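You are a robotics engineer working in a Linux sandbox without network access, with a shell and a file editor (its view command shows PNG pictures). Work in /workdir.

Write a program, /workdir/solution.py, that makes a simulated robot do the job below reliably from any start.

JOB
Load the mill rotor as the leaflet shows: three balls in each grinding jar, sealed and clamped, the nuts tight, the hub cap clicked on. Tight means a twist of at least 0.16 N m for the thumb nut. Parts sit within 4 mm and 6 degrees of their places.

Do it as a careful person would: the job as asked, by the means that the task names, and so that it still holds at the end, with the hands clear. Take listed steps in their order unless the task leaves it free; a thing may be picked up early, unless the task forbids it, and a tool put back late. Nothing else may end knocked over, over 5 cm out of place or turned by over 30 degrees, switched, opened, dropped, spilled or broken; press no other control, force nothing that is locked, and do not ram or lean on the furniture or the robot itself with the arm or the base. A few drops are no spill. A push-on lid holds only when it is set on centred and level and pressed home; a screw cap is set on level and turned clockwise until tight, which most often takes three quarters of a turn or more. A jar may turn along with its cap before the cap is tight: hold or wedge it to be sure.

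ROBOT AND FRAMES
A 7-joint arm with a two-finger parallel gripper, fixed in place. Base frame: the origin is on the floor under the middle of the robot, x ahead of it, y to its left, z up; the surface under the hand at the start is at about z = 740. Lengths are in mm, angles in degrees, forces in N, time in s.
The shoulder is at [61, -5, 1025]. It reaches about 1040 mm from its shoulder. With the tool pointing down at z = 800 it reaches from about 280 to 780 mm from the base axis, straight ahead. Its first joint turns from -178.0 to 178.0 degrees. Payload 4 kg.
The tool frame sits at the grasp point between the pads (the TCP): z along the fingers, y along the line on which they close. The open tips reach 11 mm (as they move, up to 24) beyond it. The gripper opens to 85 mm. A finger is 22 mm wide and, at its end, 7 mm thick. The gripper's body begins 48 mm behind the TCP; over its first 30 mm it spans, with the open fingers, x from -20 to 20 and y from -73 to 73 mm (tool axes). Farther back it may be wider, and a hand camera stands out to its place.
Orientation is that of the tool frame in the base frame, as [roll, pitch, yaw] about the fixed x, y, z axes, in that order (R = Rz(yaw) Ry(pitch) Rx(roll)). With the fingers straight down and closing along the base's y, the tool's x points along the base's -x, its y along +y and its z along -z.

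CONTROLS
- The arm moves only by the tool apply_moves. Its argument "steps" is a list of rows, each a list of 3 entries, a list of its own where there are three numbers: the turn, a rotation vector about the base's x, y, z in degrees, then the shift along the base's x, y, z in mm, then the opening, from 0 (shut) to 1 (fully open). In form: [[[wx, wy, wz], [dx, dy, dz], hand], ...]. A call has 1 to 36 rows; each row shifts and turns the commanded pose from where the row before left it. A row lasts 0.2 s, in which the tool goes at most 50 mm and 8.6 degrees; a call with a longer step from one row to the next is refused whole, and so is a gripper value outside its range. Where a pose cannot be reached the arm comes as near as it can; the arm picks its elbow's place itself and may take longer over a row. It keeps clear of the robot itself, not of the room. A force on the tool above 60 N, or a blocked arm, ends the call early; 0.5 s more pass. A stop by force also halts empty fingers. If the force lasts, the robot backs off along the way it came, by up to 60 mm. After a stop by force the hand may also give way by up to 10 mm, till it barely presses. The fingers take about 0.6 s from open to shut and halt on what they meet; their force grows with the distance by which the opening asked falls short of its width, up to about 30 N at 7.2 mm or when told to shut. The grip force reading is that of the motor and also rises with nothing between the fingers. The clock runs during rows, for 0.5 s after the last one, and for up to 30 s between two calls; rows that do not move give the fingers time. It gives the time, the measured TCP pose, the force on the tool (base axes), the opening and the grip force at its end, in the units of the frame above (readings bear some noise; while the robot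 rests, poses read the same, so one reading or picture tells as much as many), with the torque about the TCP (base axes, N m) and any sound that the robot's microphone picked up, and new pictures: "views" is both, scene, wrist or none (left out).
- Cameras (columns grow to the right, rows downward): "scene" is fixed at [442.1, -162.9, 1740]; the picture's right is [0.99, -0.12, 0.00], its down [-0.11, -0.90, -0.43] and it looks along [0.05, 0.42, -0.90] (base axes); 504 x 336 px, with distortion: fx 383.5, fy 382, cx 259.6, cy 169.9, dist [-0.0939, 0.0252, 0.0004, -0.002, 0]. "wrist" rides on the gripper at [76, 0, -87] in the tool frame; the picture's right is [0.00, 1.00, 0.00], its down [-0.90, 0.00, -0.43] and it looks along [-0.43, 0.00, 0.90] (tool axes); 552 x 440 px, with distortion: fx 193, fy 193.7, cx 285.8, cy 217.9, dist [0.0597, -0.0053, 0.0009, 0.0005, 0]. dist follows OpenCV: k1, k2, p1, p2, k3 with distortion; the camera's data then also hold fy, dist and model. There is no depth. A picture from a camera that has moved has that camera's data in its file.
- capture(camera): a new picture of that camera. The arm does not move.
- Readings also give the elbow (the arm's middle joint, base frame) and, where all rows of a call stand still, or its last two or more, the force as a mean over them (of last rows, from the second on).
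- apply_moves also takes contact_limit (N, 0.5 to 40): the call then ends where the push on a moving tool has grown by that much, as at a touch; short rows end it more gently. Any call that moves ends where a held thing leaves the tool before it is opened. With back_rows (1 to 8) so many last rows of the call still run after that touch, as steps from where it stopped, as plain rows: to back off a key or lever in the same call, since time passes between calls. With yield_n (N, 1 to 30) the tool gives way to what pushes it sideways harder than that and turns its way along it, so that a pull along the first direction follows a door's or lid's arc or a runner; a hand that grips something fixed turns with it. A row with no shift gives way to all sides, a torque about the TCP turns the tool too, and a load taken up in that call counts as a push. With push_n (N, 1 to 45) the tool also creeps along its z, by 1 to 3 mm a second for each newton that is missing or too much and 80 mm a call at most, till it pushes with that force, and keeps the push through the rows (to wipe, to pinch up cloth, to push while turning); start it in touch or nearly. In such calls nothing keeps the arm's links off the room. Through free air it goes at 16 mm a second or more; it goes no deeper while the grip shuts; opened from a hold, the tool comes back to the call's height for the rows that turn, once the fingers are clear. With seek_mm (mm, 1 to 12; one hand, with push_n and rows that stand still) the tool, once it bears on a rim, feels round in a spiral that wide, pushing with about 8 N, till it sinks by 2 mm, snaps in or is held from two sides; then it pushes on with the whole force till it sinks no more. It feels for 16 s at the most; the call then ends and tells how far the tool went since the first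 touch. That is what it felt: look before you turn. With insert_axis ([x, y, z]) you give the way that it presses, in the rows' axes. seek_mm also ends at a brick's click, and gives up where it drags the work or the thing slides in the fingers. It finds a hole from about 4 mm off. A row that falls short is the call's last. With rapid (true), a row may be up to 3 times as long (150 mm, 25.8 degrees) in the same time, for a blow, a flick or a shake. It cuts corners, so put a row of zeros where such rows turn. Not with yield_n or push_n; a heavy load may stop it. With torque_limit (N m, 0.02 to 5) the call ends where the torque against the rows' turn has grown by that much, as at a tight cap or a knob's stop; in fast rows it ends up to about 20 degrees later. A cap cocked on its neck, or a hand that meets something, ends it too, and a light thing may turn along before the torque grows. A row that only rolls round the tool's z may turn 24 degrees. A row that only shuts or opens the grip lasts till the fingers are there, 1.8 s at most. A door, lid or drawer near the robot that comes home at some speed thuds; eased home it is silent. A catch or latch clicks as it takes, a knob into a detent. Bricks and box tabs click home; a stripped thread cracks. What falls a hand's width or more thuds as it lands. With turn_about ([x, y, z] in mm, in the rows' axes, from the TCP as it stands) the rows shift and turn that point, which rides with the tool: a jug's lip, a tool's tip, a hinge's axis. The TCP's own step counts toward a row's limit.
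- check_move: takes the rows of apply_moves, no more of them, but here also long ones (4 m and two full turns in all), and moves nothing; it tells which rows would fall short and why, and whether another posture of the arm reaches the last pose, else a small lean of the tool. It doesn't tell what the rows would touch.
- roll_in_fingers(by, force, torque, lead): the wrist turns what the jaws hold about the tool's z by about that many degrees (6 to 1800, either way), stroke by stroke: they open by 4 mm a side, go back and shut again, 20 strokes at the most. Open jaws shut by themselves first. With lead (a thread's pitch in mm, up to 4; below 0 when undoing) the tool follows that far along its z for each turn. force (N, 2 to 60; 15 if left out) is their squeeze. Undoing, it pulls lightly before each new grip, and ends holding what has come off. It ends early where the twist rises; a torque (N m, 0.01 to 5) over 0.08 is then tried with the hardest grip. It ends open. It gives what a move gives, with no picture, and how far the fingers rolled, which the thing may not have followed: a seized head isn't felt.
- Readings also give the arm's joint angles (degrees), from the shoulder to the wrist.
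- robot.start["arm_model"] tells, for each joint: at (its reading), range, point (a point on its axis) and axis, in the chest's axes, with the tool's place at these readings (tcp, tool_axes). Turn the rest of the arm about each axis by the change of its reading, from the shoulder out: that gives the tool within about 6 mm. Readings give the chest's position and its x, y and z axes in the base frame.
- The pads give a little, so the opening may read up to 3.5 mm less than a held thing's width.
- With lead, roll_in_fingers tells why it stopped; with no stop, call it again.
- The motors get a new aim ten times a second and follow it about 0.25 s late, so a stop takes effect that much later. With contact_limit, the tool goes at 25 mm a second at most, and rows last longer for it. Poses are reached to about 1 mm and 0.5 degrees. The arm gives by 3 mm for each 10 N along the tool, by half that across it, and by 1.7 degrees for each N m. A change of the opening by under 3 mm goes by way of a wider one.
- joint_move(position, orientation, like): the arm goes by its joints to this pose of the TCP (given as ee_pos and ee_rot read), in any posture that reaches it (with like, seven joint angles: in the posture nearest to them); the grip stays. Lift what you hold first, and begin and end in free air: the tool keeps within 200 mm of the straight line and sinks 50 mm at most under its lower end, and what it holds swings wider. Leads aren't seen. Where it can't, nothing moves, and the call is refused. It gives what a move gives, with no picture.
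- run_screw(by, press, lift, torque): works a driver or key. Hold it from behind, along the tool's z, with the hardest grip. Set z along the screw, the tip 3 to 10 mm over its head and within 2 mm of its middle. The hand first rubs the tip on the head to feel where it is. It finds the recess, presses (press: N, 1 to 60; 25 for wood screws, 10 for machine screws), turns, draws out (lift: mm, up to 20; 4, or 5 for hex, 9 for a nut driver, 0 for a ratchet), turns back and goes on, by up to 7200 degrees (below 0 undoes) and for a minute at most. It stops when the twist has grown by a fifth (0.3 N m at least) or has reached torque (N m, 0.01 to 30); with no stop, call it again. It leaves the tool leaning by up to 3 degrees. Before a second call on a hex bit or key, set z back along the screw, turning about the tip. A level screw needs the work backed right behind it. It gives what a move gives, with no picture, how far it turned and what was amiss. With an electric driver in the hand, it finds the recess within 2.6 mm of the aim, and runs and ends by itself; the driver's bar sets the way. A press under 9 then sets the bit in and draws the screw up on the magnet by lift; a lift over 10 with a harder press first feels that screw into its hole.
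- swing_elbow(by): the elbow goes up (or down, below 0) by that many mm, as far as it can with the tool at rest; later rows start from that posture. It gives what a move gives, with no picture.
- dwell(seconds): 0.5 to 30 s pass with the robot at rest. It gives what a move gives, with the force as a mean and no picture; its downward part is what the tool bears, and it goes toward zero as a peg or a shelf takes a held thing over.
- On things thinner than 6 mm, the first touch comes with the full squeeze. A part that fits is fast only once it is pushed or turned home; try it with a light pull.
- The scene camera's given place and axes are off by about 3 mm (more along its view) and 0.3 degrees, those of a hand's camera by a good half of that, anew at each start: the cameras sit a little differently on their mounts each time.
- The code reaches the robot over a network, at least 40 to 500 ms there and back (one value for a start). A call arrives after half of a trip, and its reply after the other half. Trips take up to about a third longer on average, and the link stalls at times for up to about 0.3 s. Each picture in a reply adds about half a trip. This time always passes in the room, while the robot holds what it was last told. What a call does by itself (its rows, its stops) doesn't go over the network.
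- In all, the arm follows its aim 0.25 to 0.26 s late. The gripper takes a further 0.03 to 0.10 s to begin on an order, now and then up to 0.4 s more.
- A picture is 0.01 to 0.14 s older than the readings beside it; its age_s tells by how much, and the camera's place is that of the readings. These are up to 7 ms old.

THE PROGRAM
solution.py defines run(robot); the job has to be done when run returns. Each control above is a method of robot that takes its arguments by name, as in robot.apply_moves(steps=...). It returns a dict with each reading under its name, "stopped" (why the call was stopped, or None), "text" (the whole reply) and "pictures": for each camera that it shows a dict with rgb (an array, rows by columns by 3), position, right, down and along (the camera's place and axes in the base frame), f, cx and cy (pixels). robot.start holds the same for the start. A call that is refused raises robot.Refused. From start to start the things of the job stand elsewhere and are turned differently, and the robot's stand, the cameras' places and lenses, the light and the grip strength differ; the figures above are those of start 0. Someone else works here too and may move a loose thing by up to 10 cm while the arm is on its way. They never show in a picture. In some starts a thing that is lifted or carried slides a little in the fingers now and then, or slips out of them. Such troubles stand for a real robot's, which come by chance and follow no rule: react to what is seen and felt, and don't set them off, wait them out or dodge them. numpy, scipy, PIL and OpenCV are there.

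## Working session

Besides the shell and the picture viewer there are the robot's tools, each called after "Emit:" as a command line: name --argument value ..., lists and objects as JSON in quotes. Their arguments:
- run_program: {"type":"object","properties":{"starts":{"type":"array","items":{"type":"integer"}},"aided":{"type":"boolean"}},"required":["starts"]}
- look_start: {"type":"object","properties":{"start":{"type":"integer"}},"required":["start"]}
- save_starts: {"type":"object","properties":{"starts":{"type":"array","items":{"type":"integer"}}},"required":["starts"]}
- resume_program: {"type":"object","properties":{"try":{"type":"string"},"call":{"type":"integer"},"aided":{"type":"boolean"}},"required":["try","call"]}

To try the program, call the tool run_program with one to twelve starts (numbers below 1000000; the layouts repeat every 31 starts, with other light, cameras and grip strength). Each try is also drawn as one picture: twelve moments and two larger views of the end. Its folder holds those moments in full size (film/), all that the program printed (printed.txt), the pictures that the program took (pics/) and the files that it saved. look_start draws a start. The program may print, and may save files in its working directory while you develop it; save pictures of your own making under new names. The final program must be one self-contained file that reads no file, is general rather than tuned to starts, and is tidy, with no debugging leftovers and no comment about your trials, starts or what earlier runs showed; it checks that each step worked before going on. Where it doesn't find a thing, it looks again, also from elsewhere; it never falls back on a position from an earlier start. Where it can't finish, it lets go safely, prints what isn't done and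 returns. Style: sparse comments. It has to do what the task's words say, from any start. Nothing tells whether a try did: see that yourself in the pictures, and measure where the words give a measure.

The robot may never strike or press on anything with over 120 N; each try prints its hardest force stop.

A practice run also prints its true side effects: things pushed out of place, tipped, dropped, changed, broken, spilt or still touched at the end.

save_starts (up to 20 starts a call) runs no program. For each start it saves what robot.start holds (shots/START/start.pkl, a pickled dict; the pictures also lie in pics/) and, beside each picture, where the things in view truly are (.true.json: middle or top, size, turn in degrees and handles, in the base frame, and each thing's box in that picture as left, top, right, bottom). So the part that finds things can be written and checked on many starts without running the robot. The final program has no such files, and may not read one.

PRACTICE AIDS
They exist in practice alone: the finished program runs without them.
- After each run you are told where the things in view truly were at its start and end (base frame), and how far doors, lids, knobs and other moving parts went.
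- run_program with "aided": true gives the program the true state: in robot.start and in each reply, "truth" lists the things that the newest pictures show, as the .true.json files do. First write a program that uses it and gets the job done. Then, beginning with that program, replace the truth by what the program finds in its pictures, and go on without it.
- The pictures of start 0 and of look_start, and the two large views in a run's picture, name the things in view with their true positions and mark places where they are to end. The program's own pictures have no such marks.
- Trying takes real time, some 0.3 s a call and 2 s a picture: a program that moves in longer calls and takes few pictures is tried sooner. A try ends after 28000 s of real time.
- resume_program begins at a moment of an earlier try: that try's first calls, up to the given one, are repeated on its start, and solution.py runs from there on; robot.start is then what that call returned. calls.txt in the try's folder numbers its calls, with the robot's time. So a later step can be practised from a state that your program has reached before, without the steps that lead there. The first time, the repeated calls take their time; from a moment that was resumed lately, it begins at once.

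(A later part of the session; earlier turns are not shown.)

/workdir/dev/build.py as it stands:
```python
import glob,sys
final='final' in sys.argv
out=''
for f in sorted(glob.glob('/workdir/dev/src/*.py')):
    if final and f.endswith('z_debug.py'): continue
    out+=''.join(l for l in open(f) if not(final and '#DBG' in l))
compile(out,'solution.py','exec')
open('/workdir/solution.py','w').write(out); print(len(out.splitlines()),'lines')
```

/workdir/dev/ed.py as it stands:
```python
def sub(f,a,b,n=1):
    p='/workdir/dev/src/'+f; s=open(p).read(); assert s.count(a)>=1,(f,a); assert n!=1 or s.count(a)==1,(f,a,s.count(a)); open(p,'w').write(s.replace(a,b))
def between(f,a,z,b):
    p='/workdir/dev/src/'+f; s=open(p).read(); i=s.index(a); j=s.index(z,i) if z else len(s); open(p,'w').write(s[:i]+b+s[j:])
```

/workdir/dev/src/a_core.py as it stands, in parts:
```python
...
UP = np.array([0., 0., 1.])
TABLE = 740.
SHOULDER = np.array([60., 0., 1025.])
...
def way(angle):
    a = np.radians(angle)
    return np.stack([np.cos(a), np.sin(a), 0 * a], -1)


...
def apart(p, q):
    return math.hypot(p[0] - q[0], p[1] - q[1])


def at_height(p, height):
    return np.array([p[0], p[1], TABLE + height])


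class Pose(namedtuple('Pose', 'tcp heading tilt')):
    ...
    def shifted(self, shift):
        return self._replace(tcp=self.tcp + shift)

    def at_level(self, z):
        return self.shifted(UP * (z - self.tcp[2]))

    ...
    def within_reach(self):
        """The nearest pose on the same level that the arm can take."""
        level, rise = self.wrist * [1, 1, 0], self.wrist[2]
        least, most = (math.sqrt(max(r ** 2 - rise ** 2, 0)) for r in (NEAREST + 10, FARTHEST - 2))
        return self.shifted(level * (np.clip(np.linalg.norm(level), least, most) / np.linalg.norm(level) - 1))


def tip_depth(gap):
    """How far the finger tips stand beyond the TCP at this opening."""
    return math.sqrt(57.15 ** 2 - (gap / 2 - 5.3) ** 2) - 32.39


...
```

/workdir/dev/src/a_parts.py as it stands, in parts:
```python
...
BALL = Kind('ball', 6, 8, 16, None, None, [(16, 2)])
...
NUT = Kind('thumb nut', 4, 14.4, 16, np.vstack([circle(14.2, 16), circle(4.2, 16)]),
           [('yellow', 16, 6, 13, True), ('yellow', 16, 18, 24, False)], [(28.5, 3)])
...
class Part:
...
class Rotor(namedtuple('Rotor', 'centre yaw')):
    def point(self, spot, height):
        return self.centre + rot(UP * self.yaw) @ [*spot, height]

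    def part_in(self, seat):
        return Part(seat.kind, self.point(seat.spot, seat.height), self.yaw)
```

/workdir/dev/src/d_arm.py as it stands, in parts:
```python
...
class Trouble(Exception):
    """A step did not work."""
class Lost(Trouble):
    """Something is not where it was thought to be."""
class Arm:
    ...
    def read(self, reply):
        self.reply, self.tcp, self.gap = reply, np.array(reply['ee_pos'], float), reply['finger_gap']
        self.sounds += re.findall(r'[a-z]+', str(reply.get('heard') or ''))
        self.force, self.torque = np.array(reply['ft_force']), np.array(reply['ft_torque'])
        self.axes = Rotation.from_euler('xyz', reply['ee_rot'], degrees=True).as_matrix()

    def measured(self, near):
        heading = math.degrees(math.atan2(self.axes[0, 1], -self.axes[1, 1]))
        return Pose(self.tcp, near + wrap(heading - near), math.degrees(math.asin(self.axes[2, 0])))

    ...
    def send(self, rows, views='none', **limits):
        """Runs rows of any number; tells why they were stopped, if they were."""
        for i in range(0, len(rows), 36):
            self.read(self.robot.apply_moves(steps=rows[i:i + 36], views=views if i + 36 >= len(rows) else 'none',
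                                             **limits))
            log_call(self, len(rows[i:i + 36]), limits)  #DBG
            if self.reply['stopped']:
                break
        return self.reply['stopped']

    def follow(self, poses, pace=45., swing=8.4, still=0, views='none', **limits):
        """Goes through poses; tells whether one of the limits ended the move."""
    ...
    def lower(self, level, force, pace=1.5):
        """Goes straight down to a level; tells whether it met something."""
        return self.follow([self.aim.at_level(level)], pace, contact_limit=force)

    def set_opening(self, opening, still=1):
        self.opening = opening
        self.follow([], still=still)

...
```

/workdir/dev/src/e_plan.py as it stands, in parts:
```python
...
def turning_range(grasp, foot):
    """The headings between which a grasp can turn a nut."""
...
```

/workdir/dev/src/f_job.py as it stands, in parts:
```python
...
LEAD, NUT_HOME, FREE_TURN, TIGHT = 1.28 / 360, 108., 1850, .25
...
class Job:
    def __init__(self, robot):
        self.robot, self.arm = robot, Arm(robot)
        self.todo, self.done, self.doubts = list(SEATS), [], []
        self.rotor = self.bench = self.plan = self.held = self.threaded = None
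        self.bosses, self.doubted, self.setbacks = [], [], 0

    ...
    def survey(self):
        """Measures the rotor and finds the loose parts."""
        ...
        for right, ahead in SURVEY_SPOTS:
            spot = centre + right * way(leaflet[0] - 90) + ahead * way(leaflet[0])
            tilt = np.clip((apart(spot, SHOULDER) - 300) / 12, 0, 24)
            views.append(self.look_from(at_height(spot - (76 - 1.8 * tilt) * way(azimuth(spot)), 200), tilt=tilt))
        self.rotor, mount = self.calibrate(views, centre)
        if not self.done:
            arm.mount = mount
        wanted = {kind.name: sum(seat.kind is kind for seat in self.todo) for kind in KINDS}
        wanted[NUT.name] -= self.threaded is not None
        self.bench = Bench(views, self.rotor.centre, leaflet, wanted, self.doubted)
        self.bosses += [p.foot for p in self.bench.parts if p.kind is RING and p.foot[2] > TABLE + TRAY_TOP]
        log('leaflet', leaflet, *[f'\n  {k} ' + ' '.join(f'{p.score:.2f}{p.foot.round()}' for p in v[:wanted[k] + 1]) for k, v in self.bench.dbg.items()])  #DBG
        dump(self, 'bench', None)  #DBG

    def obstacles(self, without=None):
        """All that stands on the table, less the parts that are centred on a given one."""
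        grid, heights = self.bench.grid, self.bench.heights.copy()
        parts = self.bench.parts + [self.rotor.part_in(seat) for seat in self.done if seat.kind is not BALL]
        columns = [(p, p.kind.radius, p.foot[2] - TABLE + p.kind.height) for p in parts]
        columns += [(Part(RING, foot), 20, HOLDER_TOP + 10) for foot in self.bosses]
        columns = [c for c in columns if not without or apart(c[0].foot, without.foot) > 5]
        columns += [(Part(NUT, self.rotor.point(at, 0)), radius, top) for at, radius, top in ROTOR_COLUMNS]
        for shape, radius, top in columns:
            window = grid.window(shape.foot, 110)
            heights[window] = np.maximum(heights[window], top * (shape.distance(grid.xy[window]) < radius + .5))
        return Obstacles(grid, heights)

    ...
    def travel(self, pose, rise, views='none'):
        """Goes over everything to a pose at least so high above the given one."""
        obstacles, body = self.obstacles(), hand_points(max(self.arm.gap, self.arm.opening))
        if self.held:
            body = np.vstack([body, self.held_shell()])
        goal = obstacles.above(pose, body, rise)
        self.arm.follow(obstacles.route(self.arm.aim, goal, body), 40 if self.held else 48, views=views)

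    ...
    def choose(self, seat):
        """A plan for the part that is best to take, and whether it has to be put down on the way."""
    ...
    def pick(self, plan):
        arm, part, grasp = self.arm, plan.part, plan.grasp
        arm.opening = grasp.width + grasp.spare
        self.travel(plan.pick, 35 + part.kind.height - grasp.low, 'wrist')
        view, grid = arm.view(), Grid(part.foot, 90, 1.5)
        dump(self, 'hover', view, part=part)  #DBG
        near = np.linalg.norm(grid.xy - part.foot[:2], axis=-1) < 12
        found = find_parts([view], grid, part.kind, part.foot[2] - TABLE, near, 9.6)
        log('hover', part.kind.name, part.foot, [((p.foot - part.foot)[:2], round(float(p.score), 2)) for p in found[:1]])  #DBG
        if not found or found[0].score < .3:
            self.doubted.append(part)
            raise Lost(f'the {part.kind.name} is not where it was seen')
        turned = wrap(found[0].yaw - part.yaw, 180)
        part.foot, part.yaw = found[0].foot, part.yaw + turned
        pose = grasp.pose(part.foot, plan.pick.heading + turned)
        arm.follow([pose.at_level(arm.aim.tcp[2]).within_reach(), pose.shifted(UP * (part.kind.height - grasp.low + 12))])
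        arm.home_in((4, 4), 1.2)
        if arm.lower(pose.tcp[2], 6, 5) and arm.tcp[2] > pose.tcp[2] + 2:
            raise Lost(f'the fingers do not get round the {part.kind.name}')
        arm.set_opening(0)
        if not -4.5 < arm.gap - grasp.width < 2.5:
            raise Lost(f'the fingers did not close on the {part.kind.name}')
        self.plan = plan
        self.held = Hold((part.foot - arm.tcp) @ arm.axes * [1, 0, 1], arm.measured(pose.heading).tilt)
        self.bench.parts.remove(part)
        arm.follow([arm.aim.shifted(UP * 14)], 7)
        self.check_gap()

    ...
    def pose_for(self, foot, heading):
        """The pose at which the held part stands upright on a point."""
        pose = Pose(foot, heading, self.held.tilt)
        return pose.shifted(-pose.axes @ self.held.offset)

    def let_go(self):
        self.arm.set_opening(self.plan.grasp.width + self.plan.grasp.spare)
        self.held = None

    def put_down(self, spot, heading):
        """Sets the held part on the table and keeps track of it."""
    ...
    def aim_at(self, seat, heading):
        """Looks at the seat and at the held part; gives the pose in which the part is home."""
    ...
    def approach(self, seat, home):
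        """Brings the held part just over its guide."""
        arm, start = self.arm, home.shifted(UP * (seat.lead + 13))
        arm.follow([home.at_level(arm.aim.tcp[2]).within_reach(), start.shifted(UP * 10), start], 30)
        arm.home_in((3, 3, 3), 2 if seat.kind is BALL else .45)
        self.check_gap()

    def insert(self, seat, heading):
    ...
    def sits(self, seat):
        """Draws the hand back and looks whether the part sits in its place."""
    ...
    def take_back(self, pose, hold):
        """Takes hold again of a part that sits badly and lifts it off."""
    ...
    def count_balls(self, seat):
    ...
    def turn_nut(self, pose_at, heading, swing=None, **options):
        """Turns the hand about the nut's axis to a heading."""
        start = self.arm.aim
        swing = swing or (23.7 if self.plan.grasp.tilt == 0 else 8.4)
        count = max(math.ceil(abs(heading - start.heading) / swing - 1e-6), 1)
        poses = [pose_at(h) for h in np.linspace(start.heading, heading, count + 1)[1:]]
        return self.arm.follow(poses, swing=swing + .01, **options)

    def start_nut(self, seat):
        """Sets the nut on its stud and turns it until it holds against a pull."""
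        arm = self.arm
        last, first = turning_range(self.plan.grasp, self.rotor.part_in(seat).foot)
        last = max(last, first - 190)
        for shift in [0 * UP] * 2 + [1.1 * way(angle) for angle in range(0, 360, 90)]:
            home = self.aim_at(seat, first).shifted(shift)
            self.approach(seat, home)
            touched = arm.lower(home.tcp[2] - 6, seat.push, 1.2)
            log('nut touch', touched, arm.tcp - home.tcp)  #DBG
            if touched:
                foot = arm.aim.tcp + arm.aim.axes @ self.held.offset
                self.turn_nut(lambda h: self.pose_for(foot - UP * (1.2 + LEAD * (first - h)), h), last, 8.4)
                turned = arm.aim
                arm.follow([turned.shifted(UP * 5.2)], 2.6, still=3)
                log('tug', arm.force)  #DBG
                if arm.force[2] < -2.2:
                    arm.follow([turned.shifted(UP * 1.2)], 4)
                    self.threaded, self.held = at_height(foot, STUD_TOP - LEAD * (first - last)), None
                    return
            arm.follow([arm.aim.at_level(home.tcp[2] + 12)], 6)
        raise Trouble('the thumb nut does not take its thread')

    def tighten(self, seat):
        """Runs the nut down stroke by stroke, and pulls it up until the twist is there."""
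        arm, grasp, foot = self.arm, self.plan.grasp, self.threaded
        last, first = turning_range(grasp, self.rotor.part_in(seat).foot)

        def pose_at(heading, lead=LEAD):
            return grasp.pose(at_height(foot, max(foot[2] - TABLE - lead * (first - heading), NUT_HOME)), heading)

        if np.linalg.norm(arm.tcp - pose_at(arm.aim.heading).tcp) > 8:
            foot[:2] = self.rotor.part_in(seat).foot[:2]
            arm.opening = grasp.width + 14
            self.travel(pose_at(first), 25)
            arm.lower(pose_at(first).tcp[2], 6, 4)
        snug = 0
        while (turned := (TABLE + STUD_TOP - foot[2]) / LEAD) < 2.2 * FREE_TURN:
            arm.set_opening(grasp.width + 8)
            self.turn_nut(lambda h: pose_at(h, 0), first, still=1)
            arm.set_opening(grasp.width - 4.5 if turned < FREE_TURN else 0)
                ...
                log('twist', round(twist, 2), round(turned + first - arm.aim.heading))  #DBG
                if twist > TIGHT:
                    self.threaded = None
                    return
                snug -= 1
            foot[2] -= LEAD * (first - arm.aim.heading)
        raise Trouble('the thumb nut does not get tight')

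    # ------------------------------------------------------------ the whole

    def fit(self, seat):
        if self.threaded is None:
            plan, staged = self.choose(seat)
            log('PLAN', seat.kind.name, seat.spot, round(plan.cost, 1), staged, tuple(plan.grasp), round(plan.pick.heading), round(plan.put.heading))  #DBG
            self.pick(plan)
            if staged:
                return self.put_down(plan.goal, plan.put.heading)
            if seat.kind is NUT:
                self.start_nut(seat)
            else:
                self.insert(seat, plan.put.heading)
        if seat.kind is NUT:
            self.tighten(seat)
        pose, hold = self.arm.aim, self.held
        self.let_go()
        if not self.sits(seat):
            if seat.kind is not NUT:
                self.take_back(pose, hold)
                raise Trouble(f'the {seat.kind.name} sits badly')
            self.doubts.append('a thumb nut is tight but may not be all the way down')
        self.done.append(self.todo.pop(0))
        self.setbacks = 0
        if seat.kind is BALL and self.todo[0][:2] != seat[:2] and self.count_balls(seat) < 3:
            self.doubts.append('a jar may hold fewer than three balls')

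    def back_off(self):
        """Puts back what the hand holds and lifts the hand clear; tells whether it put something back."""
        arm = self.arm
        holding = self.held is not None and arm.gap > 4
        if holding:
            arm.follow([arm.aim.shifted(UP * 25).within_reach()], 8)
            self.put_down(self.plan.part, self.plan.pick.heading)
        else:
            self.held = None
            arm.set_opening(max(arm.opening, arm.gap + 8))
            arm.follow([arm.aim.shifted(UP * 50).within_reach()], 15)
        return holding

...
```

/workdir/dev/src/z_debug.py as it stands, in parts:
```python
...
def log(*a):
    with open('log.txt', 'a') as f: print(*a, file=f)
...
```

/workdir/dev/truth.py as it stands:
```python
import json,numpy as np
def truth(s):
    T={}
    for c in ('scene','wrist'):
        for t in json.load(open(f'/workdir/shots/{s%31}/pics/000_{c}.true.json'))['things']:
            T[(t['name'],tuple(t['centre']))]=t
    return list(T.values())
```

View /workdir/v/a.png

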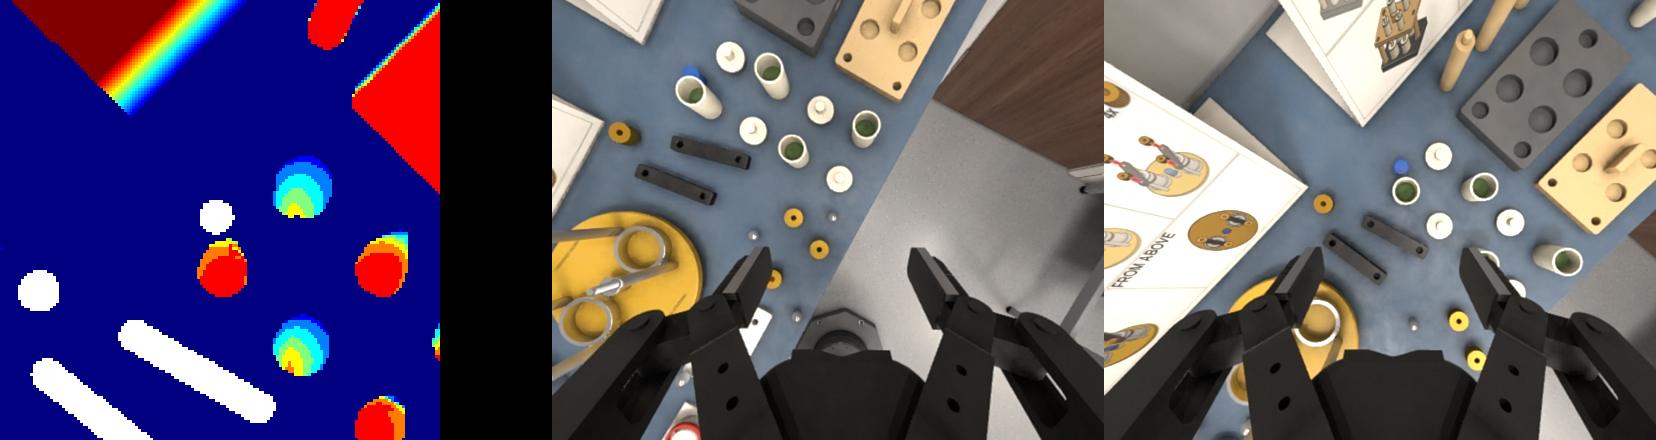

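```bash
cd /workdir/dev; python3 - <<'E'
from ed import *
sub('f_job.py',"""        self.rotor = self.bench = self.plan = self.held = self.threaded = None
        self.bosses, self.doubted, self.setbacks = [], [], 0""","""        self.rotor = self.bench = self.plan = self.held = None
        self.stud, self.turned = None, 0.
        self.bosses, self.bumps, self.doubted, self.setbacks = [], [], [], 0""")
sub('f_job.py',"        wanted[NUT.name] -= self.threaded is not None\n","")
sub('f_job.py',"""        columns += [(Part(NUT, self.rotor.point(at, 0))""","""        columns += [(Part(NUT, point), 2, point[2] - TABLE) for point in self.bumps]
        columns += [(Part(NUT, self.rotor.point(at, 0))""")
sub('f_job.py',"""            raise Lost(f'the fingers do not get round""","""            self.bumps += [arm.tcp + arm.axes @ [0, side * (arm.gap / 2 + 4), tip_depth(arm.gap)] for side in (-1, 1)]
            raise Lost(f'the fingers do not get round""")
between('f_job.py','    def start_nut','    # ------------------------------------------------------------ the whole','''    def start_nut(self, seat):
        """Sets the nut on its stud and turns it until it holds against a pull."""
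        arm = self.arm
        last, first = turning_range(self.plan.grasp, self.rotor.part_in(seat).foot)
        last = max(last, first - 190)
        for shift in [0 * UP] * 2 + [1.1 * way(angle) for angle in range(0, 360, 90)]:
            home = self.aim_at(seat, first).shifted(shift)
            self.approach(seat, home)
            touched = arm.lower(home.tcp[2] - 6, seat.push, 1.2)
            log('nut touch', touched, arm.tcp - home.tcp)  #DBG
            if touched:
                foot = arm.aim.tcp + arm.aim.axes @ self.held.offset
                self.stud, self.turned = foot, first - last
                if arm.tcp[2] > home.tcp[2] + 5:
                    raise Trouble('something is on the stud already')
                self.turn_nut(lambda h: self.pose_for(foot - UP * (1.2 + LEAD * (first - h)), h), last, 8.4)
                turned = arm.aim
                arm.follow([turned.shifted(UP * 5.2)], 2.6, still=3)
                log('tug', arm.force)  #DBG
                if arm.force[2] < -2.2:
                    arm.follow([turned.shifted(UP * 1.2)], 4)
                    self.held = None
                    return
            arm.follow([arm.aim.at_level(home.tcp[2] + 12)], 6)
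        self.stud = None
        raise Trouble('the thumb nut does not take its thread')

    def tighten(self, seat):
        """Runs the nut down stroke by stroke, and pulls it up until the twist is there."""
        arm, grasp = self.arm, self.plan.grasp
        last, first = turning_range(grasp, self.rotor.part_in(seat).foot)

        def pose_at(heading, lead=LEAD):
            return grasp.pose(at_height(self.stud, NUT_HOME + 1 - lead * (first - heading)), heading)

        if np.linalg.norm(arm.tcp - pose_at(arm.aim.heading).tcp) > 14:
            self.stud = self.rotor.part_in(seat).foot
            arm.opening = grasp.width + 14
            self.travel(pose_at(first), 35)
            arm.follow([pose_at(first).at_level(arm.aim.tcp[2]).within_reach()])
            arm.lower(pose_at(first).tcp[2], 6, 4)
        snug = False
        while self.turned < 2.2 * FREE_TURN:
            free = FREE_TURN - self.turned
            arm.set_opening(grasp.width + 8)
            self.turn_nut(lambda h: pose_at(h, 0), first, still=1)
            arm.set_opening(grasp.width - 4.5 if free > 0 else 0)
            if arm.gap < max(arm.opening + 1, 20):
                self.stud = None
                raise Lost('the thumb nut is not on its stud')
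            if free > 0:
                self.turn_nut(pose_at, max(last, first - free - 10))
            elif not snug:
                snug = self.turn_nut(pose_at, last, 8.4, torque_limit=.13)
            log('stroke', round(self.turned + first - arm.aim.heading), snug, arm.tcp - arm.aim.tcp, arm.force, arm.torque)  #DBG
            while snug and arm.aim.heading > last + 6:
                self.turn_nut(pose_at, arm.aim.heading - 6, still=3)
                twist = (arm.torque + np.cross(arm.tcp - self.stud, arm.force) / 1000)[2]
                log('twist', round(twist, 2), round(self.turned + first - arm.aim.heading))  #DBG
                if twist > TIGHT:
                    self.stud = None
                    return
            self.turned += first - arm.aim.heading
        raise Trouble('the thumb nut does not get tight')

''')
between('f_job.py','    def fit(self','    def back_off','''    def fit(self, seat):
        if self.stud is None:
            plan, staged = self.choose(seat)
            log('PLAN', seat.kind.name, seat.spot, round(plan.cost, 1), staged, tuple(plan.grasp), round(plan.pick.heading), round(plan.put.heading))  #DBG
            self.pick(plan)
            if staged:
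                return self.put_down(plan.goal, plan.put.heading)
            if seat.kind is NUT:
                self.start_nut(seat)
            else:
                self.insert(seat, plan.put.heading)
        if seat.kind is NUT:
            self.tighten(seat)
        pose, hold = self.arm.aim, self.held
        self.let_go()
        if not self.sits(seat):
            if seat.kind is not NUT:
                self.take_back(pose, hold)
                raise Trouble(f'the {seat.kind.name} sits badly')
            self.doubts.append('a thumb nut is tight but may not be all the way down')
        self.done.append(self.todo.pop(0))
        self.setbacks, self.bumps = 0, []
        if seat.kind is BALL and self.todo[0][:2] != seat[:2] and self.count_balls(seat) < 3:
            self.make_up_balls()

    def make_up_balls(self):
        """A jar seems short of a ball: it gets another if one too many lies about."""
        self.todo.insert(0, self.done.pop())
        self.survey()
        loose = sum(part.kind is BALL and part.score > .35 for part in self.bench.parts)
        if loose < sum(seat.kind is BALL for seat in self.todo):
            self.done.append(self.todo.pop(0))
            self.doubts.append('a jar may hold fewer than three balls')

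''')
between('d_arm.py','''            self.read(self.robot.apply_moves(''','''            log_call''','''            try:
                self.read(self.robot.apply_moves(steps=rows[i:i + 36], views=views if i + 36 >= len(rows) else 'none',
                                                 **limits))
            except self.robot.Refused as refusal:
                self.aim = self.measured(self.aim.heading)
                raise Trouble(f'a move was refused: {refusal}')
''')
E
python3 build.py; cat > t19.py <<'E'
from lib import *
import collections
for s in range(31):
    T=truth(s); out=[]
    for n,k in (('hub cap','cap'),('grinding jar','jar'),('grinding ball','ball'),('seal ring','ring'),('grinding jar lid','lid'),('clamp bar','bar'),('thumb nut','nut'),('mill rotor','R')):
        d=[apart(t['centre'],SHOULDER) for t in T if t['name']==n]
        out.append(f"{k}{len(d)} {min(d):.0f}-{max(d):.0f}" if d else f'{k}0')
    print(s,*out)
E
python3 t19.py
```

```text
1316 lines
0 cap1 476-476 jar2 575-641 ball6 322-642 ring2 390-394 lid2 475-559 bar2 730-785 nut0 R1 600-600
1 cap1 733-733 jar2 710-749 ball6 407-603 ring2 481-486 lid2 585-630 bar2 815-841 nut0 R1 700-700
2 cap1 395-395 jar2 616-625 ball6 305-755 ring2 379-418 lid2 498-537 bar2 675-779 nut0 R1 635-635
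3 cap1 553-553 jar2 648-690 ball6 326-523 ring2 388-407 lid2 529-531 bar2 656-680 nut0 R1 557-557
4 cap1 629-629 jar2 598-699 ball6 409-672 ring2 482-503 lid2 581-722 bar2 764-832 nut0 R1 666-666
5 cap1 344-344 jar2 514-669 ball6 380-581 ring2 545-611 lid2 630-718 bar2 498-518 nut0 R1 561-561
6 cap1 420-420 jar2 546-589 ball6 423-660 ring2 345-356 lid2 511-750 bar2 676-781 nut0 R1 597-597
7 cap1 401-401 jar2 628-698 ball5 380-671 ring2 454-468 lid2 550-559 bar2 766-815 nut1 632-632 R1 643-643
8 cap1 506-506 jar2 626-655 ball6 391-681 ring2 429-444 lid2 541-546 bar2 773-806 nut0 R1 629-629
9 cap1 538-538 jar2 376-670 ball6 552-671 ring2 443-452 lid2 529-628 bar2 724-834 nut0 R1 650-650
10 cap1 550-550 jar2 633-703 ball6 375-533 ring2 440-443 lid2 527-556 bar2 726-775 nut0 R1 649-649
11 cap1 561-561 jar2 636-684 ball6 369-596 ring2 391-422 lid2 508-510 bar2 760-763 nut0 R1 642-642
12 cap1 767-767 jar2 642-689 ball5 500-697 ring2 446-449 lid2 549-596 bar2 740-918 nut1 631-631 R1 671-671
13 cap1 478-478 jar2 542-629 ball5 274-608 ring2 328-343 lid1 443-443 bar2 615-695 nut2 407-566 R1 513-513
14 cap1 457-457 jar2 643-661 ball6 339-584 ring2 397-417 lid2 488-563 bar2 735-885 nut0 R1 648-648
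15 cap1 534-534 jar2 608-638 ball6 318-535 ring2 386-423 lid2 513-514 bar2 724-730 nut0 R1 611-611
16 cap1 520-520 jar2 524-525 ball6 348-618 ring2 312-322 lid2 426-446 bar2 655-692 nut0 R1 542-542
17 cap1 546-546 jar2 589-632 ball6 321-656 ring2 352-374 lid2 496-519 bar2 729-784 nut0 R1 611-611
18 cap1 553-553 jar2 647-650 ball6 351-579 ring2 411-419 lid2 530-742 bar2 648-759 nut0 R1 632-632
19 cap1 476-476 jar2 603-667 ball6 335-603 ring2 374-374 lid2 457-529 bar2 650-688 nut0 R1 569-569
20 cap1 596-596 jar2 570-704 ball6 349-473 ring2 399-420 lid2 508-603 bar2 663-671 nut0 R1 583-583
21 cap1 676-676 jar2 576-595 ball6 376-625 ring2 384-386 lid2 485-503 bar2 742-783 nut0 R1 630-630
22 cap1 908-908 jar2 616-713 ball5 409-690 ring2 394-426 lid2 522-541 bar2 776-809 nut1 603-603 R1 670-670
23 cap1 567-567 jar2 631-644 ball6 340-633 ring2 354-365 lid2 498-509 bar2 695-811 nut0 R1 578-578
24 cap1 564-564 jar2 688-691 ball6 376-569 ring2 416-422 lid2 507-602 bar2 719-768 nut0 R1 652-652
25 cap1 542-542 jar2 714-725 ball6 432-659 ring2 494-495 lid2 580-608 bar2 729-842 nut0 R1 686-686
26 cap1 634-634 jar2 634-660 ball5 360-610 ring2 424-437 lid2 515-543 bar2 787-792 nut1 506-506 R1 660-660
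27 cap1 357-357 jar2 620-690 ball6 268-701 ring2 466-539 lid2 550-623 bar2 517-542 nut0 R1 518-518
28 cap1 390-390 jar2 616-619 ball6 329-695 ring2 397-421 lid2 482-507 bar2 620-631 nut0 R1 557-557
29 cap1 622-622 jar2 572-575 ball6 336-598 ring2 376-395 lid2 490-494 bar2 760-773 nut0 R1 622-622
30 cap1 541-541 jar2 586-625 ball6 324-529 ring2 387-392 lid2 482-511 bar2 642-688 nut0 R1 607-607
```

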